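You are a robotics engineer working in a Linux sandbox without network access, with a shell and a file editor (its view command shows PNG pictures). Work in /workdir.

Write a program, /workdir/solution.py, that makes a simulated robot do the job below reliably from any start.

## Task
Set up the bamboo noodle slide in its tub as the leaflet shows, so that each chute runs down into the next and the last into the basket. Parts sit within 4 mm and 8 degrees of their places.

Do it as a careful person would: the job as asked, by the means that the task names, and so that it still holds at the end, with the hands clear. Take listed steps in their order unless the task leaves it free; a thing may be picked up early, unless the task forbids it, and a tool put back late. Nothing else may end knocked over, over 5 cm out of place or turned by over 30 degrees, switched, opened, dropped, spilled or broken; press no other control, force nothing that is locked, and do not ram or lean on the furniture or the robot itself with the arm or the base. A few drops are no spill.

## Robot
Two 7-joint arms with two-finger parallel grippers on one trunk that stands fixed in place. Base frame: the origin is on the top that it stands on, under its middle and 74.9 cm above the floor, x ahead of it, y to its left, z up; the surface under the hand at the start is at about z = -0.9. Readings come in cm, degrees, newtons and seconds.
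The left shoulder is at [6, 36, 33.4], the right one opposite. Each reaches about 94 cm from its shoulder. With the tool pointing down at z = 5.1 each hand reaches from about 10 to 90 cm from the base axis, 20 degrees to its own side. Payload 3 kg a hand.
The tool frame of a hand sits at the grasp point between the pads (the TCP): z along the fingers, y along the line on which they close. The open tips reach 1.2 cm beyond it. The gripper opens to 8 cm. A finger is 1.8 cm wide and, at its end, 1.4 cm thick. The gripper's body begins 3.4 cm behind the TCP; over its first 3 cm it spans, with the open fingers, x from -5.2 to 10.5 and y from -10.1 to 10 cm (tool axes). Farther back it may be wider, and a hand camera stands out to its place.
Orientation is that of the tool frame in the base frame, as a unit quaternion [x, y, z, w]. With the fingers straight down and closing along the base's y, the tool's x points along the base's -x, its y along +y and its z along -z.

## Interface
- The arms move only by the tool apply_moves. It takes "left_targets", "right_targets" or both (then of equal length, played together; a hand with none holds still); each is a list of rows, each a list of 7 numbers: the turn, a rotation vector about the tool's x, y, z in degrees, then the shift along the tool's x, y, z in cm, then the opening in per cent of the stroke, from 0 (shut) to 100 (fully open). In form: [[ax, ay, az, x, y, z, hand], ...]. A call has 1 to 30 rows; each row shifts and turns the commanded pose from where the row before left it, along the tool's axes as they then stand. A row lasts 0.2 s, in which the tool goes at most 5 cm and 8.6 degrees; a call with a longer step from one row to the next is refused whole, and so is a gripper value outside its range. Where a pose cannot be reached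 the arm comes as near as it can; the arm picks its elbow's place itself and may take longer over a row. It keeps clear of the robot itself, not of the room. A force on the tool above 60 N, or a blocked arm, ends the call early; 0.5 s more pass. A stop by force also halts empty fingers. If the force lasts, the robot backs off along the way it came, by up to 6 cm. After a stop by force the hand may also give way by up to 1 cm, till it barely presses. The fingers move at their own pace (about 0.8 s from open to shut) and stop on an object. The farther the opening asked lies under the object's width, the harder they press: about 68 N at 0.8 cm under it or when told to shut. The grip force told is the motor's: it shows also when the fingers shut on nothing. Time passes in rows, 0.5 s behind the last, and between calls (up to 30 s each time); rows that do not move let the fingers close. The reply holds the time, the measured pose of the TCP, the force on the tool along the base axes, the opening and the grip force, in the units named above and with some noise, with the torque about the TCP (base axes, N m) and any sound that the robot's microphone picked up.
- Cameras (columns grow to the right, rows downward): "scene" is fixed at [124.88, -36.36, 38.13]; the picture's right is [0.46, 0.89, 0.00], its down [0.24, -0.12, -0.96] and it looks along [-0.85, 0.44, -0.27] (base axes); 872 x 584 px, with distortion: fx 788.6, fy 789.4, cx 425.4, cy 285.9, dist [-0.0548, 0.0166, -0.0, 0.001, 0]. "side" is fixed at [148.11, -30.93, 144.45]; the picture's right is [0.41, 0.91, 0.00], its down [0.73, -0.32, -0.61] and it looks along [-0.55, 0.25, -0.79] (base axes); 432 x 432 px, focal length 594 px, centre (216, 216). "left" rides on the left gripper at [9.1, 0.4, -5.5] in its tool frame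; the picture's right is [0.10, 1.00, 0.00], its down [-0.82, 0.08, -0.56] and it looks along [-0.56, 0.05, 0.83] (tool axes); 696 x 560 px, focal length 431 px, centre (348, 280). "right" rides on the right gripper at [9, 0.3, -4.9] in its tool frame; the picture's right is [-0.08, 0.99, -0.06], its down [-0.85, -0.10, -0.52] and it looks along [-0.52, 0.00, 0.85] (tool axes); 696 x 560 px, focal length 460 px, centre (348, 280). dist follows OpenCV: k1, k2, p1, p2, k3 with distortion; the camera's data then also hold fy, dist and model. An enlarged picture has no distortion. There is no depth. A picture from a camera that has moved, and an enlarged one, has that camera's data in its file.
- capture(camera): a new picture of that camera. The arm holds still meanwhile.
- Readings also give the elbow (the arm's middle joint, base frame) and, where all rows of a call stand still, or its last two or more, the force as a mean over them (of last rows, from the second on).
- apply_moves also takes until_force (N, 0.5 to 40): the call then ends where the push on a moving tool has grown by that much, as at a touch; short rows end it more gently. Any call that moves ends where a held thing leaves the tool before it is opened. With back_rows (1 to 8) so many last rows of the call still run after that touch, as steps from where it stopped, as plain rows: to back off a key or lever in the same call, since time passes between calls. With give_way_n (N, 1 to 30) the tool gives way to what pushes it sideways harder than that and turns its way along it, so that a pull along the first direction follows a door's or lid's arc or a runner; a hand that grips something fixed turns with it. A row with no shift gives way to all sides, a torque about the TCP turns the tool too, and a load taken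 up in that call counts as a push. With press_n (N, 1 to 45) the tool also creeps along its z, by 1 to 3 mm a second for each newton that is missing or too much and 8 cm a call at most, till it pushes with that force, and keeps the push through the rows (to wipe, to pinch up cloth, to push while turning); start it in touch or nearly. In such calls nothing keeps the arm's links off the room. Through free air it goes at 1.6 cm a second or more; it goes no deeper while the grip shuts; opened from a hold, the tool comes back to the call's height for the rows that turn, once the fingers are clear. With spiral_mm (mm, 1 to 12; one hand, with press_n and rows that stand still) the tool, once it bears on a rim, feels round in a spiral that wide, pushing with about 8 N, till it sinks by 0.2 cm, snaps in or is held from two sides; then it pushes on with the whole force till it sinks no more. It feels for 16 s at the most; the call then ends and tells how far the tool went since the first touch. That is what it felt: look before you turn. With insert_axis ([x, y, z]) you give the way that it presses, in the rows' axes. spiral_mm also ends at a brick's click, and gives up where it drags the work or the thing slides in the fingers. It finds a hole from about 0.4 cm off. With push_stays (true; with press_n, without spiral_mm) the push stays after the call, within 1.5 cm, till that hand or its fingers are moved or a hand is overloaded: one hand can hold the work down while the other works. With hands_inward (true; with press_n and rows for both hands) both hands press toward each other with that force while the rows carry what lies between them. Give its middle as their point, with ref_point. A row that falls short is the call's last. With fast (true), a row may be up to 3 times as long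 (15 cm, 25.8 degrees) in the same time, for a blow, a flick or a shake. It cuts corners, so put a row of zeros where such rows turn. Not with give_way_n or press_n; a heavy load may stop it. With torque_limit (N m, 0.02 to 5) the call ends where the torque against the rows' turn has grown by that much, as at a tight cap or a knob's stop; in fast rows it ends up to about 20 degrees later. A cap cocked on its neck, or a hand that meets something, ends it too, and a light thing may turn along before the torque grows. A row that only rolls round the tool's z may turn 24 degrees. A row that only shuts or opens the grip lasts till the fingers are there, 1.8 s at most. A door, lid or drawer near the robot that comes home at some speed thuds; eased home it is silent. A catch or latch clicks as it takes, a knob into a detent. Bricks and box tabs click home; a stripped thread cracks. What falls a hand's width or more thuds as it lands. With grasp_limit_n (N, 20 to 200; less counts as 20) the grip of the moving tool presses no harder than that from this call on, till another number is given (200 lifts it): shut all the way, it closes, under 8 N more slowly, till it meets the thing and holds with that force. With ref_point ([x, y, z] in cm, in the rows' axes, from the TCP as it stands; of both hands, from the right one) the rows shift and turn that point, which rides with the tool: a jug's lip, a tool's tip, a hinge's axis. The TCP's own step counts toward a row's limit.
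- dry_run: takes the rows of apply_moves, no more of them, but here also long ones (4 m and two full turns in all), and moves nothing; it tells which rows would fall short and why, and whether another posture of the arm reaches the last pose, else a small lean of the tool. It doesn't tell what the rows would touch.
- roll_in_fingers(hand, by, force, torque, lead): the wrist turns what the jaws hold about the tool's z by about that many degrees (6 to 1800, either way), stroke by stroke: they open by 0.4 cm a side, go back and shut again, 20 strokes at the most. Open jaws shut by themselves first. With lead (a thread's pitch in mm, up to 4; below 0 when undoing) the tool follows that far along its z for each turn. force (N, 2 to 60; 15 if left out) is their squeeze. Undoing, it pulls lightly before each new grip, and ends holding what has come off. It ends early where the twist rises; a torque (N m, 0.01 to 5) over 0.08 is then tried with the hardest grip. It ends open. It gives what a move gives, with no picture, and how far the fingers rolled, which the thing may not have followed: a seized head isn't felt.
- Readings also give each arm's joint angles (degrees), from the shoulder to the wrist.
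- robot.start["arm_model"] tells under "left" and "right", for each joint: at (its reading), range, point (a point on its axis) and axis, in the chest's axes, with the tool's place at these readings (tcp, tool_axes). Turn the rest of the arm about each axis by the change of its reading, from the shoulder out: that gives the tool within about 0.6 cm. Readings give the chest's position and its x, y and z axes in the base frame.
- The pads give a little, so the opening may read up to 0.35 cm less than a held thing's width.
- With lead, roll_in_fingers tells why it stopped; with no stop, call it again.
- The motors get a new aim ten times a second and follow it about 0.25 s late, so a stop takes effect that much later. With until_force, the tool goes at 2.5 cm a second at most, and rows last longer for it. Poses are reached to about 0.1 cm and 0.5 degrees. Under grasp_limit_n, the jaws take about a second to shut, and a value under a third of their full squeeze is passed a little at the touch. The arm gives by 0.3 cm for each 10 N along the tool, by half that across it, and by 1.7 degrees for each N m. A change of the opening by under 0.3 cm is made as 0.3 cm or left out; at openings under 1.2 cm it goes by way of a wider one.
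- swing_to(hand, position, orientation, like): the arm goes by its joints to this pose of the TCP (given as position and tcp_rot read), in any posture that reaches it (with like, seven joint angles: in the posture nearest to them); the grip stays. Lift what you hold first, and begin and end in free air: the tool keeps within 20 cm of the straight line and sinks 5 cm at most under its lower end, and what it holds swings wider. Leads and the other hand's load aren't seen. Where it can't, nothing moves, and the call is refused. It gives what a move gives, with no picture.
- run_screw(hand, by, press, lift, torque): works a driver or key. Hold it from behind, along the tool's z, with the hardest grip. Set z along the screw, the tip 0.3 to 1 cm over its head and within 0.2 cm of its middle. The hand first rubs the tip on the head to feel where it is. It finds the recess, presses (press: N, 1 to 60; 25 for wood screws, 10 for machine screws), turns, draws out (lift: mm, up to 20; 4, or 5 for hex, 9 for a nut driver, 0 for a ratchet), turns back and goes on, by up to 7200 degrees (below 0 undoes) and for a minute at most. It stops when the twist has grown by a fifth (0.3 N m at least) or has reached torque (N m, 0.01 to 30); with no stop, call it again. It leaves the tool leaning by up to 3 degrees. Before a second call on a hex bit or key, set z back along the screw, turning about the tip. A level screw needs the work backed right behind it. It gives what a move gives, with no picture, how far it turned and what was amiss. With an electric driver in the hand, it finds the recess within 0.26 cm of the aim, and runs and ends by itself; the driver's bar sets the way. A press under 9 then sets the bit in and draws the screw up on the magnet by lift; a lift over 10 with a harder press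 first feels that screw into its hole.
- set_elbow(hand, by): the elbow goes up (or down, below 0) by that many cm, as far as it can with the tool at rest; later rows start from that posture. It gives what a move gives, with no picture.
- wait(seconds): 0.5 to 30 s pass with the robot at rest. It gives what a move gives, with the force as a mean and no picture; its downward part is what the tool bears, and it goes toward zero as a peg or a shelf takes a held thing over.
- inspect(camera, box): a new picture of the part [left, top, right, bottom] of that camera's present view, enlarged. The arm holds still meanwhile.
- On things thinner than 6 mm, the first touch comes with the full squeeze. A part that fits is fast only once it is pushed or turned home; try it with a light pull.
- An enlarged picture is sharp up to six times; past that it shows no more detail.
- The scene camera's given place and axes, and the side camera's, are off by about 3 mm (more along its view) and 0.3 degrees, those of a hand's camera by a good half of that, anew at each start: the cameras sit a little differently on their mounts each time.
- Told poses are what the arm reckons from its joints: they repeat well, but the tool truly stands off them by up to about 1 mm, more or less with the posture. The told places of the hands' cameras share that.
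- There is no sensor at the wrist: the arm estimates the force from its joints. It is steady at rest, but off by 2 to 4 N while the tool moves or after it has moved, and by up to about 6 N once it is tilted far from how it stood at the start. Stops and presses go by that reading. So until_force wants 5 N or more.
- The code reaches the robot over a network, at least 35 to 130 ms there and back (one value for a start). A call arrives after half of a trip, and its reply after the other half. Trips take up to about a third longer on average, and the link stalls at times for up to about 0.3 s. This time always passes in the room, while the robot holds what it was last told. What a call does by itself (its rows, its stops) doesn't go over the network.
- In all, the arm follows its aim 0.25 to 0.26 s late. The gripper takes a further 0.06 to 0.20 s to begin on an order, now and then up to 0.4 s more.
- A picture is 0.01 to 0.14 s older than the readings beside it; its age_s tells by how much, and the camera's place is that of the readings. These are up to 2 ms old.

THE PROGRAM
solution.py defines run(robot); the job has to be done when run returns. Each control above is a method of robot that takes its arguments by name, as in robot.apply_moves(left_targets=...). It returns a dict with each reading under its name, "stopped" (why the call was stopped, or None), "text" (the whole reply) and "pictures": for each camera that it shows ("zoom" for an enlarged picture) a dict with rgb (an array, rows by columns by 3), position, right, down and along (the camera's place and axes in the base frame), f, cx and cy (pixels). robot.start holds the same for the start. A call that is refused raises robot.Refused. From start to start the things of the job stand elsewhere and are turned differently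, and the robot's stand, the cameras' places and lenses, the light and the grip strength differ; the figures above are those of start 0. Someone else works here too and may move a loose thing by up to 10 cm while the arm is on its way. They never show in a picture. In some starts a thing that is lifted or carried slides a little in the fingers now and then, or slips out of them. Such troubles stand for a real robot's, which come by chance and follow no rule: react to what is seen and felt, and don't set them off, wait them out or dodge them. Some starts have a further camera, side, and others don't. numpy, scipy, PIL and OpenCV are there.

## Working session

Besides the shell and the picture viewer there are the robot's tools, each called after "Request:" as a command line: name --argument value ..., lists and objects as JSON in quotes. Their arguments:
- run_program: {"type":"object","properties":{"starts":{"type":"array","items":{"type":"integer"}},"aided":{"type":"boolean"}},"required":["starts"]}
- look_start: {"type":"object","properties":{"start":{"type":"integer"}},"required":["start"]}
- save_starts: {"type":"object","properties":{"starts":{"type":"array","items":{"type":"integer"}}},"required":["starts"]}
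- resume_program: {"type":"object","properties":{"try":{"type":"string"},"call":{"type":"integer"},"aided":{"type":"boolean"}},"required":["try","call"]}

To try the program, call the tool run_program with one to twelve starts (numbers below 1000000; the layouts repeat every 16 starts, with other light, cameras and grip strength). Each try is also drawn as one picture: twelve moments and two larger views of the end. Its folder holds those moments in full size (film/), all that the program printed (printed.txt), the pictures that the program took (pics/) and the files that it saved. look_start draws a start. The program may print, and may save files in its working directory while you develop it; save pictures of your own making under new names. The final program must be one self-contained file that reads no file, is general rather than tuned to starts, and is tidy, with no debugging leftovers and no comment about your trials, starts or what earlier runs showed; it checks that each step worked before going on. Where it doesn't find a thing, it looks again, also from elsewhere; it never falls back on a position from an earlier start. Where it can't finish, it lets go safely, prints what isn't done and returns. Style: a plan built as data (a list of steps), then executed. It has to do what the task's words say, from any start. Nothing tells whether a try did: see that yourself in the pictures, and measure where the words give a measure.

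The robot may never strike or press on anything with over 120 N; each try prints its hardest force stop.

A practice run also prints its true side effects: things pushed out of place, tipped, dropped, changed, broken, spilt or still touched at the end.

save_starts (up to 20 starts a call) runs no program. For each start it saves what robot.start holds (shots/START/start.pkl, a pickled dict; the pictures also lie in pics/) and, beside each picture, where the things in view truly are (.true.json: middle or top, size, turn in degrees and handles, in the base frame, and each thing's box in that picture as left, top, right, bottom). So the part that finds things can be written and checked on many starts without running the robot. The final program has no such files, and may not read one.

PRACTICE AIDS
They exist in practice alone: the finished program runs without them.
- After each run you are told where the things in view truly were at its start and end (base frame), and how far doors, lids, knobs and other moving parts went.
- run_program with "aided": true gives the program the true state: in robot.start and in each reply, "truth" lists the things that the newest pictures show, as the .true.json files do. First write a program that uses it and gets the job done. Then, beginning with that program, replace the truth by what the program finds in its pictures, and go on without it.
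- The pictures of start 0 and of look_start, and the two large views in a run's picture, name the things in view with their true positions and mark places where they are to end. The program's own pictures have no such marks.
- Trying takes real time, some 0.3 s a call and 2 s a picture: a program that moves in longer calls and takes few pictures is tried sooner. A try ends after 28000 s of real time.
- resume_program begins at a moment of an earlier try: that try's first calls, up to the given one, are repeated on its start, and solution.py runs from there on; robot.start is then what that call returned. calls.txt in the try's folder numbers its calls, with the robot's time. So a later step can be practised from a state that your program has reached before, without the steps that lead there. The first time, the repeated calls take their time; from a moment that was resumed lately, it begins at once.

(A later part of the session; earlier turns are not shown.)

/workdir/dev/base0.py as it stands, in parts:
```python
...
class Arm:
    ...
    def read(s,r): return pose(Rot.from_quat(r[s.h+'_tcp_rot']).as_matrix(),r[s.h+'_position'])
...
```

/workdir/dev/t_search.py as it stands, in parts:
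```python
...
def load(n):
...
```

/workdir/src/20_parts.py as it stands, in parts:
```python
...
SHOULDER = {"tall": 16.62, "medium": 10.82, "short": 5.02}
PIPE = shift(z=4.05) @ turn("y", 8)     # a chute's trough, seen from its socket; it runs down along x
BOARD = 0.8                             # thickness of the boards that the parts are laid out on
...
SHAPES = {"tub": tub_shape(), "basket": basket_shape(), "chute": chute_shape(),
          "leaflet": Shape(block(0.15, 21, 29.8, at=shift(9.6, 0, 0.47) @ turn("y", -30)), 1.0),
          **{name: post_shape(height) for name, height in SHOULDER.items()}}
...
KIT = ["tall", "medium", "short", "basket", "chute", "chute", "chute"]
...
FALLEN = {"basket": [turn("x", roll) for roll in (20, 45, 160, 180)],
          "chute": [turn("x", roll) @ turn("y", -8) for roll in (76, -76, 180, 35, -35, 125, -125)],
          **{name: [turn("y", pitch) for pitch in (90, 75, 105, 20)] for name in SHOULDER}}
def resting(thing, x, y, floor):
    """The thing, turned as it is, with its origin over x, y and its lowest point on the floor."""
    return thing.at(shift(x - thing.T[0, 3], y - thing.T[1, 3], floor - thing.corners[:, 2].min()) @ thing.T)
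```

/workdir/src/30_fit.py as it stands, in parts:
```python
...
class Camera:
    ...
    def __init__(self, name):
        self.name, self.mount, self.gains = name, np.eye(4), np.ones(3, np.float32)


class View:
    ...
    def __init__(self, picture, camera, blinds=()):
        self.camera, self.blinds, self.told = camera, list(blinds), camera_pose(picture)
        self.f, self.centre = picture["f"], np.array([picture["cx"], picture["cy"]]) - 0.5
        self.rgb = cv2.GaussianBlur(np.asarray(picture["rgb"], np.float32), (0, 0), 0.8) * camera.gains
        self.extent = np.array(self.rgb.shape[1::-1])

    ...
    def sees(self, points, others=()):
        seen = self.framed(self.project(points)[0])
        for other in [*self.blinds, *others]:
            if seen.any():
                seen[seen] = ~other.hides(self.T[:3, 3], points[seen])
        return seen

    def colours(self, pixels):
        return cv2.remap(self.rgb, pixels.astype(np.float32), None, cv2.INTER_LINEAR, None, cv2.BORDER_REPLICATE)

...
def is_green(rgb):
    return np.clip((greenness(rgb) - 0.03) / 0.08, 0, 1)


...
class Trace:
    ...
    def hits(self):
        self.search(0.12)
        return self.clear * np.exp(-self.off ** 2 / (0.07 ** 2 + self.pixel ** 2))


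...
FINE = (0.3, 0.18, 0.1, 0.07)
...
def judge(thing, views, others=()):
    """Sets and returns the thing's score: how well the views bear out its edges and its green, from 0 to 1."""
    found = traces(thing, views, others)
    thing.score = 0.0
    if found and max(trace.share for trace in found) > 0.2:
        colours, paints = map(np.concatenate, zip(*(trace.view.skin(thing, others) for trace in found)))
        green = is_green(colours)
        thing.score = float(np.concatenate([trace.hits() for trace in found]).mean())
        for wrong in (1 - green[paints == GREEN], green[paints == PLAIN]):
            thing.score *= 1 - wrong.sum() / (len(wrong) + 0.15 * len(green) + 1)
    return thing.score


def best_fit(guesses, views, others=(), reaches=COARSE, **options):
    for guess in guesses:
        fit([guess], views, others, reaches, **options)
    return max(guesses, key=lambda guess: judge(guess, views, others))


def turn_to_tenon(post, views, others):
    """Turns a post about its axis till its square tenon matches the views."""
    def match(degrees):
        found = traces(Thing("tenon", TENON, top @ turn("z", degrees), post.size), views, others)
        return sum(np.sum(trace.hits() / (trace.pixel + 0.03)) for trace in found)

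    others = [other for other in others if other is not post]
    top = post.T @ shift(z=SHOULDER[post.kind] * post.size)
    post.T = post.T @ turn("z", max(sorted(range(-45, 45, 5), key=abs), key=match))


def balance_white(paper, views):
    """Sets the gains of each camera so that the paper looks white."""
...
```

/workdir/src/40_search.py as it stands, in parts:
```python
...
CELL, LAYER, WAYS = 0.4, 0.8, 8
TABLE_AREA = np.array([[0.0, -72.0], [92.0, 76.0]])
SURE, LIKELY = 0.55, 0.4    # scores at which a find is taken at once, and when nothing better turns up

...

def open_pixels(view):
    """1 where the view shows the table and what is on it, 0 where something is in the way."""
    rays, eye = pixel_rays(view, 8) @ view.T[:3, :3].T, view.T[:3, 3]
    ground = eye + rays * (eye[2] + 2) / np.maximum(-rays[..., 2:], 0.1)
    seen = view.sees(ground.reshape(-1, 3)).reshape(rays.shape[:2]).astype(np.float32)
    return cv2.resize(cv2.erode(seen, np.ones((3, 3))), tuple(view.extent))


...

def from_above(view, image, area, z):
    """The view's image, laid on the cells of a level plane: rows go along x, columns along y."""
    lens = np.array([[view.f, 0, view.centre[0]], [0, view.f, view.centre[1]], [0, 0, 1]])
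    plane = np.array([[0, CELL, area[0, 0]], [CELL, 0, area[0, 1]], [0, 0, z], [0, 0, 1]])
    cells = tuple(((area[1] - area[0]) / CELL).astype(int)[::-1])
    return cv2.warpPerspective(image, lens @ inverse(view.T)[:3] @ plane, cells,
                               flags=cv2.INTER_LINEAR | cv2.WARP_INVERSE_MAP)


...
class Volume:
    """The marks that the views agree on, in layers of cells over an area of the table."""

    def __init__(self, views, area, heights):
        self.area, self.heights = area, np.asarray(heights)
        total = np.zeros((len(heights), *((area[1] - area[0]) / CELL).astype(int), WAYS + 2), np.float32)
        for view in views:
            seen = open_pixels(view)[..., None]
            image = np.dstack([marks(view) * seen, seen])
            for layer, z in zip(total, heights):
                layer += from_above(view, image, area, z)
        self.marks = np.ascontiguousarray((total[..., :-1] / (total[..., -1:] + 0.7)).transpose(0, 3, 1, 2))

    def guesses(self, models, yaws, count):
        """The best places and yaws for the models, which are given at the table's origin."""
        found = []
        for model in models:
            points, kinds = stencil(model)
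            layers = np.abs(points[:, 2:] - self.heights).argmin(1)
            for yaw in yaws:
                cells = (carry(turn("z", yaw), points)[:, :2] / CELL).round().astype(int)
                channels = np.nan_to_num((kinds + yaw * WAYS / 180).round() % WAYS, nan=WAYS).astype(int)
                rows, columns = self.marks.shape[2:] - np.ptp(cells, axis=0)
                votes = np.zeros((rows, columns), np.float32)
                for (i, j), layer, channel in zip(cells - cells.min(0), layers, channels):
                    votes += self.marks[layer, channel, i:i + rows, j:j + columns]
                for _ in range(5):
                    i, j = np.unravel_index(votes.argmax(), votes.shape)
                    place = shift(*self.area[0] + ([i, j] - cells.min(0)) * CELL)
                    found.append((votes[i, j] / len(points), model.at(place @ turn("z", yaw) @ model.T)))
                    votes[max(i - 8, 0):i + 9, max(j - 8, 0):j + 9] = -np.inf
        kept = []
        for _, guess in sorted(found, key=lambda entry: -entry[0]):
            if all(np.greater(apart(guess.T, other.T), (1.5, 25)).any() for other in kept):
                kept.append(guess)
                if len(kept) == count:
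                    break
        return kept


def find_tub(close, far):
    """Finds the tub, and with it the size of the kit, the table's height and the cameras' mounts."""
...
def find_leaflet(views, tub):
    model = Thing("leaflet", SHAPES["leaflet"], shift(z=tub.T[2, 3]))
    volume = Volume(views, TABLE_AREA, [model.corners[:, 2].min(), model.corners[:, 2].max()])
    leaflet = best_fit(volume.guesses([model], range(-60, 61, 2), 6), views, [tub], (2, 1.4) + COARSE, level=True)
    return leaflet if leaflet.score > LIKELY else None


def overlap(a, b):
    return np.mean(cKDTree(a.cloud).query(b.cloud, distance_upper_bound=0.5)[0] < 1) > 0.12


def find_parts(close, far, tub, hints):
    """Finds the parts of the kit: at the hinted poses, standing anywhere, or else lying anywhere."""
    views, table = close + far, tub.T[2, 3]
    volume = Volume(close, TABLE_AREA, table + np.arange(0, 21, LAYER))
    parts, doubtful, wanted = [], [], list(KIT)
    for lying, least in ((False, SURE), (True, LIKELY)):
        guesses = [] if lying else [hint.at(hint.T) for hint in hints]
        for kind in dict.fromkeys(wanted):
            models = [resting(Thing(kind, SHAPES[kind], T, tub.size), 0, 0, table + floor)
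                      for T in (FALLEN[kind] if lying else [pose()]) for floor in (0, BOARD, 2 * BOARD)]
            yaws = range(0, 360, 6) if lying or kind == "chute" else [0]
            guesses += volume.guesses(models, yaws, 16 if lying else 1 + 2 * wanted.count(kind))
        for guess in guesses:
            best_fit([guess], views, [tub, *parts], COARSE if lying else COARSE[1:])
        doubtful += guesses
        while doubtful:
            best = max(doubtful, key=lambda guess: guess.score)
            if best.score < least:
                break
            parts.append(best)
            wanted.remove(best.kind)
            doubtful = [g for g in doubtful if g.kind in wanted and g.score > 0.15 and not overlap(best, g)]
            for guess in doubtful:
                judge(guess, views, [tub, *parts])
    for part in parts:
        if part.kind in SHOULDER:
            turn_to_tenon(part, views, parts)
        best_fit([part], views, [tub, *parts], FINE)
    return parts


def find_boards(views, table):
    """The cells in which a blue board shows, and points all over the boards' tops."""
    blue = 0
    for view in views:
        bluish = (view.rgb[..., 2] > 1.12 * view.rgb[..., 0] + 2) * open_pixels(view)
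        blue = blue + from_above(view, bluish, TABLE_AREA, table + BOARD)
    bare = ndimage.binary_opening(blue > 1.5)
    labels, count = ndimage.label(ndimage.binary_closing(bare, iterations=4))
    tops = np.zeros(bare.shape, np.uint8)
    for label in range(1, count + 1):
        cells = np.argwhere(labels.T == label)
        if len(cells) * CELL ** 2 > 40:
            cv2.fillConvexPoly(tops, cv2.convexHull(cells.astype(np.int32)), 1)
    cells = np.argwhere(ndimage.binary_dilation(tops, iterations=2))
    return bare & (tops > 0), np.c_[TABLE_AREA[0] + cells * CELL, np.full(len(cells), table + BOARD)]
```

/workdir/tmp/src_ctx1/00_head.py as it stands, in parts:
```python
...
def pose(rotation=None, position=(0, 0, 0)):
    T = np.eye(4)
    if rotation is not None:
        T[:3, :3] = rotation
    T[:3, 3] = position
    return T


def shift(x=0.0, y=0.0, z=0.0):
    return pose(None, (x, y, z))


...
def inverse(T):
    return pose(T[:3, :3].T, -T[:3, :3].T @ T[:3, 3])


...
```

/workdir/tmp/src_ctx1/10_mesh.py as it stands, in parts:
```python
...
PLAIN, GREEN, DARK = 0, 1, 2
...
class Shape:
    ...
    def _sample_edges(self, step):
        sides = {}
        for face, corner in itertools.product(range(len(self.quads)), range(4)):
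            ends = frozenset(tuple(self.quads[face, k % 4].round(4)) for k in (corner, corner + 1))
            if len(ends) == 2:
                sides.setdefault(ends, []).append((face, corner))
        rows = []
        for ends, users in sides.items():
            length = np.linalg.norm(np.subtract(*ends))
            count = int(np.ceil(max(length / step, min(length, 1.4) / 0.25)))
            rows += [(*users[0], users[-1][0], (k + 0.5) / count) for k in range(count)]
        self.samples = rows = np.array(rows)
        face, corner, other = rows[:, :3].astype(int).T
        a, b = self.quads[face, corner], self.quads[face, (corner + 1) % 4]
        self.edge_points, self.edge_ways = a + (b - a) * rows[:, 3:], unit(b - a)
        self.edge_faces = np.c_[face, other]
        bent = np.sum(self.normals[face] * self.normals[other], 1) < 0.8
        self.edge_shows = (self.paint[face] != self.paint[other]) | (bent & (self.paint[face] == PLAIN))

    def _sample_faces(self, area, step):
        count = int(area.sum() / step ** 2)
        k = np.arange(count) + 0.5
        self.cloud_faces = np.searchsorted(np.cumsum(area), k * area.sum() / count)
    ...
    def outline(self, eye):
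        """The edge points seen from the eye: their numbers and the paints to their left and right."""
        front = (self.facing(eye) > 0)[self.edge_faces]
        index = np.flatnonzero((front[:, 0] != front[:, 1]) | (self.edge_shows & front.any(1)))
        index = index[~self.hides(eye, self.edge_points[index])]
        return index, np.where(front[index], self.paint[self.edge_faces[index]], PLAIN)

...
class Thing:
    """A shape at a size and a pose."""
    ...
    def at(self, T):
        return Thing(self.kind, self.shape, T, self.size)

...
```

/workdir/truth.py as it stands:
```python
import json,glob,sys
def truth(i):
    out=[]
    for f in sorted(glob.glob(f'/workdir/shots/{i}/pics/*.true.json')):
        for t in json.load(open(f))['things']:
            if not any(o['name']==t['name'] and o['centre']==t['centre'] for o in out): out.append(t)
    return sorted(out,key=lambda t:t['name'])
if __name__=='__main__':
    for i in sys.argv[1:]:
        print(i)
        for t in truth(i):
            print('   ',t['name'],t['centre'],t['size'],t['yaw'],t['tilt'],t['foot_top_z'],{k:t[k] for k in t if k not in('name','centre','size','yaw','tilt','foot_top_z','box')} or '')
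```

View /workdir/tmp/m.png

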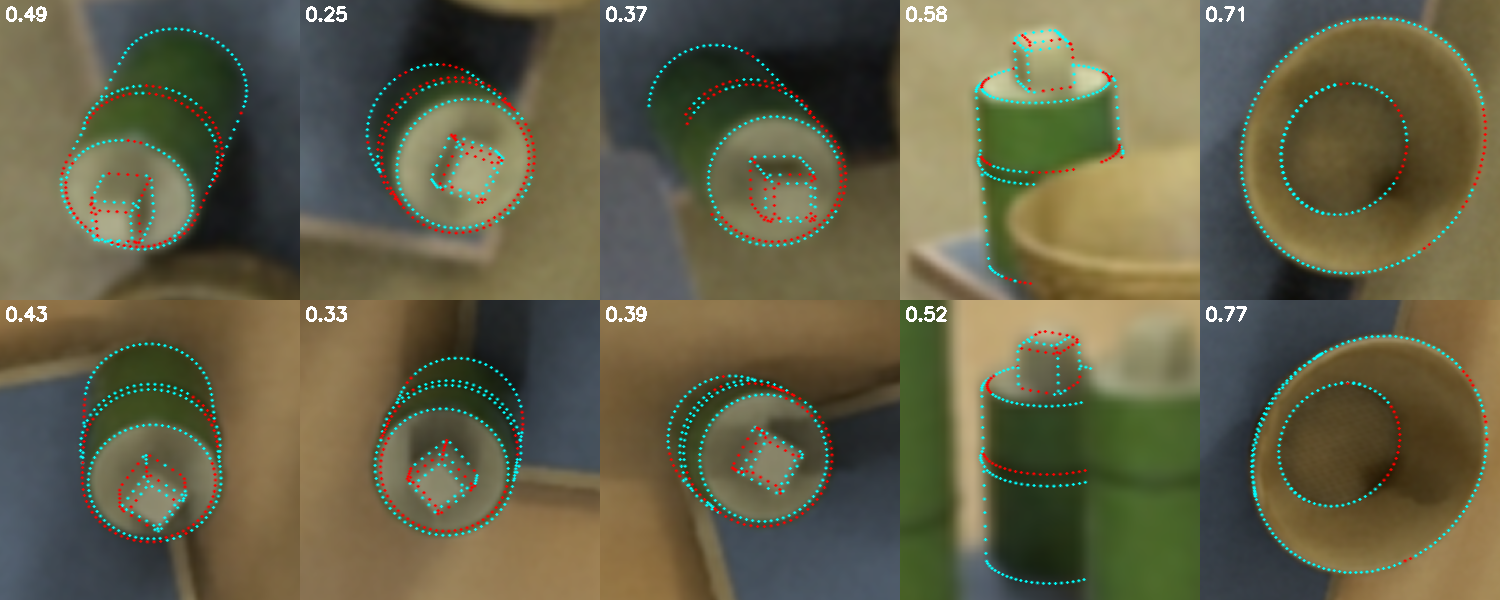

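```bash
cd /workdir && python3 - <<'EOF'
s=open('src/10_mesh.py').read()
s=s.replace('''        self.edge_shows = (self.paint[face] != self.paint[other]) | (bent & (self.paint[face] == PLAIN))
''','''        self.edge_shows = (self.paint[face] != self.paint[other]) | (bent & (self.paint[face] == PLAIN))
        small = np.linalg.norm(np.ptp(self.quads, axis=1), axis=1) < 2
        dull = self.paint[face] + self.paint[other] == GREEN + DARK
        self.edge_worth = np.where(dull | ((self.paint[face] == PLAIN) & small[face] & small[other] & bent), 0.25, 1.0)
''')
open('src/10_mesh.py','w').write(s)
s=open('src/30_fit.py').read()
s=s.replace('''        thing.score = float(np.concatenate([trace.hits() for trace in found]).mean())
''','''        worth = np.concatenate([thing.shape.edge_worth[trace.index] for trace in found])
        thing.score = np.average(np.concatenate([trace.hits() for trace in found]), weights=worth)
''')
open('src/30_fit.py','w').write(s)
s=open('src/40_search.py').read()
s=s.replace("CELL ** 2 > 40","CELL ** 2 > 150")
open('src/40_search.py','w').write(s)
EOF
cat > dev/t3.py <<'EOF'
exec(open('/workdir/dev/t_search.py').read().split("if __name__")[0])
for k,S in SHAPES.items(): print(k,np.mean(S.edge_worth[S.outline(np.array([10,10,50.]))[0]]<1))
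for n in (13,6,30,47,20):
    views,mounts,hands=load(n)
    close,far=views[:12],views[12:]
    tub=find_tub(close,far); leaf=find_leaflet(views,tub); balance_white(leaf,views)
    for v in views: v.blinds.append(leaf)
    table=tub.T[2,3]
    volume = Volume(close, TABLE_AREA, table + np.arange(0, 21, LAYER))
    for kind in dict.fromkeys(KIT):
      line=f'{n} {kind}'
      for lying in (False,True):
        models = [resting(Thing(kind, SHAPES[kind], T, tub.size), 0, 0, table + floor)
                      for T in (FALLEN[kind] if lying else [pose()]) for floor in (0, BOARD, 2 * BOARD)]
        G=volume.guesses(models,range(0, 360, 6) if lying or kind == "chute" else [0],10 if lying else 7 if kind=='chute' else 3)
        for g in G: best_fit([g],views,[tub])
        line+='  '+str(np.array([g.score for g in G]))
      print(line)
EOF
python3 dev/t3.py
```

```text
tub 0.0
basket 0.6862745098039216
chute 0.08275862068965517
leaflet 0.0
tall 0.3362637362637363
medium 0.3405994550408719
short 0.34519572953736655
13 tall  [0.52 0.07 0.17]  [0.11 0.22 0.11 0.1  0.11 0.11 0.12 0.22 0.12 0.09]
13 medium  [0.46 0.15 0.06]  [0.15 0.13 0.11 0.13 0.1  0.11 0.13 0.23 0.09 0.13]
13 short  [0.4  0.14 0.07]  [0.15 0.14 0.17 0.15 0.4  0.4  0.14 0.12 0.14 0.13]
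13 basket  [0.6  0.35 0.2 ]  [0.6  0.6  0.6  0.6  0.6  0.59 0.6  0.6  0.6  0.33]
13 chute  [0.73 0.77 0.43 0.74 0.34 0.31 0.45]  [0.71 0.07 0.15 0.64 0.08 0.14 0.09 0.1  0.13 0.11]
6 tall  [0.61 0.22 0.22]  [0.11 0.06 0.06 0.06 0.05 0.06 0.05 0.11 0.05 0.04]
6 medium  [0.53 0.2  0.05]  [0.1  0.1  0.12 0.11 0.11 0.09 0.11 0.1  0.1  0.09]
6 short  [0.47 0.12 0.16]  [0.47 0.47 0.14 0.47 0.12 0.14 0.47 0.13 0.14 0.16]
6 basket  [0.56 0.34 0.22]  [0.56 0.56 0.56 0.56 0.56 0.56 0.56 0.56 0.56 0.3 ]
6 chute  [0.71 0.71 0.59 0.68 0.68 0.67 0.48]  [0.67 0.71 0.67 0.68 0.04 0.04 0.05 0.03 0.07 0.08]
30 tall  [0.67 0.06 0.29]  [0.23 0.1  0.09 0.09 0.09 0.24 0.07 0.08 0.08 0.18]
30 medium  [0.65 0.23 0.23]  [0.08 0.08 0.23 0.05 0.08 0.07 0.07 0.23 0.06 0.07]
30 short  [0.63 0.11 0.1 ]  [0.19 0.13 0.16 0.1  0.17 0.09 0.17 0.13 0.1  0.12]
30 basket  [0.62 0.25 0.2 ]  [0.62 0.62 0.62 0.62 0.62 0.22 0.62 0.62 0.37 0.62]
30 chute  [0.68 0.73 0.45 0.44 0.41 0.43 0.37]  [0.11 0.06 0.05 0.07 0.59 0.08 0.03 0.04 0.07 0.06]
47 tall  [0.68 0.27 0.08]  [0.1  0.1  0.11 0.11 0.12 0.13 0.12 0.12 0.1  0.09]
47 medium  [0.65 0.23 0.07]  [0.29 0.15 0.24 0.13 0.15 0.1  0.46 0.09 0.16 0.15]
47 short  [0.12 0.16 0.14]  [0.79 0.29 0.79 0.8  0.15 0.13 0.11 0.12 0.17 0.18]
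47 basket  [0.6  0.27 0.24]  [0.6  0.6  0.59 0.6  0.59 0.6  0.6  0.29 0.6  0.6 ]
47 chute  [0.71 0.76 0.76 0.67 0.42 0.73 0.3 ]  [0.1  0.7  0.07 0.14 0.1  0.05 0.11 0.76 0.08 0.68]
20 tall  [0.5  0.18 0.17]  [0.19 0.18 0.08 0.06 0.06 0.08 0.17 0.06 0.06 0.06]
20 medium  [0.47 0.15 0.15]  [0.24 0.12 0.1  0.22 0.13 0.1  0.1  0.13 0.09 0.11]
20 short  [0.51 0.14 0.14]  [0.52 0.52 0.51 0.15 0.13 0.12 0.15 0.12 0.51 0.51]
20 basket  [0.62 0.4  0.19]  [0.62 0.61 0.62 0.61 0.62 0.61 0.62 0.61 0.61 0.32]
20 chute  [0.62 0.63 0.7  0.36 0.66 0.36 0.39]  [0.29 0.06 0.5  0.61 0.09 0.06 0.63 0.05 0.27 0.05]
```

```bash
cd /workdir && cp tmp/src_ctx1/10_mesh.py src/10_mesh.py && python3 - <<'EOF'
s=open('src/30_fit.py').read()
a=s.index('        green = is_green(colours)'); b=s.index('    return thing.score')
s=s[:a]+'''        green, plain = (is_green(colours[paints == paint]) for paint in (GREEN, PLAIN))
        few = 0.15 * len(paints) + 1
        missing, surplus = np.sum(1 - green) / (len(green) + few), plain.sum() / (len(plain) + few)
        hits = np.concatenate([trace.hits() for trace in found] + [green])
        thing.score = hits.mean() * (1 - missing) * (1 - surplus)
'''+s[b:]
open('src/30_fit.py','w').write(s)
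EOF
sed -i '/edge_worth/d' dev/t3.py; python3 dev/t3.py
```

```text
13 tall  [0.54 0.09 0.19]  [0.15 0.25 0.16 0.15 0.16 0.16 0.17 0.24 0.16 0.16]
13 medium  [0.5  0.18 0.09]  [0.23 0.22 0.18 0.21 0.16 0.17 0.21 0.29 0.14 0.23]
13 short  [0.41 0.18 0.08]  [0.21 0.27 0.28 0.25 0.41 0.41 0.24 0.18 0.25 0.22]
13 basket  [0.65 0.32 0.24]  [0.65 0.65 0.65 0.65 0.65 0.65 0.65 0.65 0.65 0.41]
13 chute  [0.74 0.77 0.41 0.71 0.33 0.3  0.44]  [0.75 0.09 0.19 0.69 0.1  0.17 0.11 0.14 0.15 0.15]
6 tall  [0.62 0.23 0.23]  [0.12 0.09 0.09 0.09 0.08 0.09 0.08 0.13 0.09 0.08]
6 medium  [0.55 0.22 0.08]  [0.15 0.15 0.16 0.18 0.16 0.15 0.14 0.13 0.13 0.12]
6 short  [0.5  0.14 0.18]  [0.5  0.5  0.24 0.5  0.22 0.24 0.49 0.21 0.25 0.26]
6 basket  [0.64 0.32 0.23]  [0.64 0.64 0.64 0.64 0.64 0.64 0.64 0.64 0.64 0.32]
6 chute  [0.71 0.7  0.6  0.65 0.65 0.65 0.46]  [0.65 0.71 0.65 0.65 0.05 0.07 0.07 0.04 0.06 0.09]
30 tall  [0.67 0.1  0.3 ]  [0.24 0.16 0.12 0.15 0.16 0.25 0.13 0.12 0.15 0.21]
30 medium  [0.68 0.25 0.25]  [0.15 0.14 0.27 0.09 0.15 0.13 0.12 0.27 0.11 0.14]
30 short  [0.64 0.12 0.11]  [0.31 0.21 0.27 0.21 0.21 0.15 0.25 0.22 0.18 0.21]
30 basket  [0.71 0.26 0.22]  [0.72 0.72 0.71 0.71 0.71 0.23 0.72 0.71 0.36 0.71]
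30 chute  [0.69 0.74 0.44 0.43 0.4  0.42 0.36]  [0.13 0.08 0.07 0.11 0.63 0.1  0.05 0.07 0.1  0.09]
47 tall  [0.69 0.27 0.11]  [0.17 0.16 0.17 0.16 0.19 0.19 0.17 0.18 0.18 0.15]
47 medium  [0.66 0.25 0.12]  [0.31 0.2  0.26 0.19 0.2  0.15 0.5  0.14 0.22 0.23]
47 short  [0.13 0.18 0.18]  [0.81 0.31 0.81 0.82 0.26 0.23 0.22 0.23 0.28 0.27]
47 basket  [0.69 0.27 0.26]  [0.69 0.69 0.69 0.69 0.69 0.69 0.69 0.35 0.69 0.69]
47 chute  [0.72 0.77 0.77 0.64 0.41 0.71 0.29]  [0.14 0.67 0.1  0.19 0.15 0.07 0.16 0.77 0.11 0.65]
20 tall  [0.51 0.2  0.19]  [0.24 0.23 0.12 0.1  0.12 0.11 0.21 0.11 0.09 0.1 ]
20 medium  [0.49 0.18 0.17]  [0.29 0.21 0.2  0.26 0.23 0.15 0.18 0.22 0.13 0.2 ]
20 short  [0.51 0.16 0.16]  [0.52 0.52 0.51 0.25 0.22 0.21 0.24 0.22 0.51 0.5 ]
20 basket  [0.67 0.36 0.22]  [0.67 0.67 0.67 0.67 0.67 0.67 0.67 0.67 0.67 0.37]
20 chute  [0.62 0.64 0.7  0.35 0.62 0.34 0.38]  [0.28 0.08 0.5  0.59 0.13 0.08 0.64 0.08 0.26 0.07]
```

```bash
cd /workdir && python3 - <<'EOF'
s=open('src/30_fit.py').read()
s=s.replace('''        hits = np.concatenate([trace.hits() for trace in found] + [green])
        thing.score = hits.mean() * (1 - missing) * (1 - surplus)
''','''        due = 0.78 if thing.kind in SHOULDER else 1.0    # a post has edges that are too fine to show
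        thing.score = np.concatenate([trace.hits() for trace in found]).mean() / due * (1 - missing) * (1 - surplus)
''')
s=s.replace('''def turn_to_tenon(''','''def refit(part, views, others):
    """Fits a part anew that may have shifted a little, above all along its length."""
    long = np.eye(3)[0 if part.kind == "chute" else 2] @ (PIPE[:3, :3].T if part.kind == "chute" else np.eye(3))
    guesses = [part.at(part.T @ shift(*long * by)) for by in (0, -1.4, 1.4)]
    part.T = max(best_fit(guesses, views, others := [other for other in others if other is not part]),
                 best_fit([part.at(part.T)], views, others, FINE), key=lambda guess: guess.score).T
    if part.kind in SHOULDER:
        turn_to_tenon(part, views, others)
    return best_fit([part], views, others, FINE[1:]).score


def turn_to_tenon(''')
open('src/30_fit.py','w').write(s)
s=open('src/40_search.py').read()
a=s.index('def find_parts('); b=s.index('def find_boards(')
s=s[:a]+'''def find_parts(close, far, tub, hints):
    """Finds the parts of the kit: at the hinted poses, standing anywhere, or else lying anywhere."""
    views, table = close + far, tub.T[2, 3]
    parts, doubtful, wanted = [], [], list(KIT)
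    for lying, least in ((False, SURE), (True, LIKELY)):
        if not wanted:
            break
        volume = Volume(close, table + np.arange(0, 21, LAYER), parts)
        guesses = [] if lying else [hint.at(hint.T) for hint in hints]
        for kind in dict.fromkeys(wanted):
            for attitude in FALLEN[kind] if lying else [pose()]:
                models = [resting(Thing(kind, SHAPES[kind], attitude, tub.size), 0, 0, table + floor)
                          for floor in (0, BOARD, 2 * BOARD)]
                yaws = range(0, 360, 6) if lying or kind == "chute" else [0]
                guesses += volume.guesses(models, yaws, 1 + 2 * wanted.count(kind))
        for guess in guesses:
            best_fit([guess], views, [tub, *parts])
        doubtful += guesses
        while doubtful := [guess for guess in doubtful if guess.kind in wanted and guess.score > 0.2
                           and not any(overlap(part, guess) for part in parts)]:
            best = max(doubtful, key=lambda guess: judge(guess, views, [tub, *parts]))
            if refit(best, views, [tub, *parts]) < least:
                break
            parts.append(best)
            wanted.remove(best.kind)
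    return parts


'''+s[b:]
s=s.replace('def open_pixels(view):','def open_pixels(view, others=()):').replace('view.sees(ground.reshape(-1, 3))','view.sees(ground.reshape(-1, 3), others)')
s=s.replace('''    def __init__(self, views, area, heights):
        self.area, self.heights = area, np.asarray(heights)
        total = np.zeros((len(heights), *((area[1] - area[0]) / CELL).astype(int), WAYS + 2), np.float32)
        for view in views:
            seen = open_pixels(view)[..., None]''','''    def __init__(self, views, heights, known=()):
        self.heights = np.asarray(heights)
        total = np.zeros((len(heights), *CELLS, WAYS + 2), np.float32)
        for view in views:
            seen = open_pixels(view, known)[..., None]''')
s=s.replace('from_above(view, image, area, z)','from_above(view, image, z)').replace(', TABLE_AREA, ',', ')
s=s.replace('''[[0, CELL, area[0, 0]], [CELL, 0, area[0, 1]], [0, 0, z], [0, 0, 1]])
    cells = tuple(((area[1] - area[0]) / CELL).astype(int)[::-1])
    return cv2.warpPerspective(image, lens @ inverse(view.T)[:3] @ plane, cells,''','''[[0, CELL, FIRST_CELL[0]], [CELL, 0, FIRST_CELL[1]], [0, 0, z], [0, 0, 1]])
    return cv2.warpPerspective(image, lens @ inverse(view.T)[:3] @ plane, CELLS[::-1],''')
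s=s.replace('TABLE_AREA = np.array([[0.0, -72.0], [92.0, 76.0]])','FIRST_CELL, CELLS = np.array([0.0, -74.0]), (230, 370)    # the area within reach of the arms')
s=s.replace('self.area[0]','FIRST_CELL').replace('TABLE_AREA[0]','FIRST_CELL').replace('in layers of cells over an area of the table.','in layers of cells over the table; known things are left out.')
s=s.replace('SURE, LIKELY = 0.55, 0.4 ','SURE, LIKELY = 0.53, 0.43 ')
open('src/40_search.py','w').write(s)
EOF
python3 dev/t_search.py
```

```text
0 6.8 13.8 leaf 0.73 tub 0.87 d=0.05/-1/0 | tall 0.79 d=0.05/-2/0 | chute 0.72 d=0.05/-0/0 | medium 0.72 d=0.04/1/0 | basket 0.71 d=0.10/-0/0 | chute 0.68 d=0.04/-0/1 | chute 0.68 d=0.05/0/0 | short 0.66 d=0.08/1/0Traceback (most recent call last):
  File "/workdir/dev/t_search.py", line 43, in <module>
    im=np.zeros(bare.shape+(3,),'u1'); c=((tops[:,:2]-TABLE_AREA[0])/CELL).round().astype(int); im[c[:,0],c[:,1]]=90; im[bare]=(255,100,0)
                                                      ^^^^^^^^^^
NameError: name 'TABLE_AREA' is not defined
```

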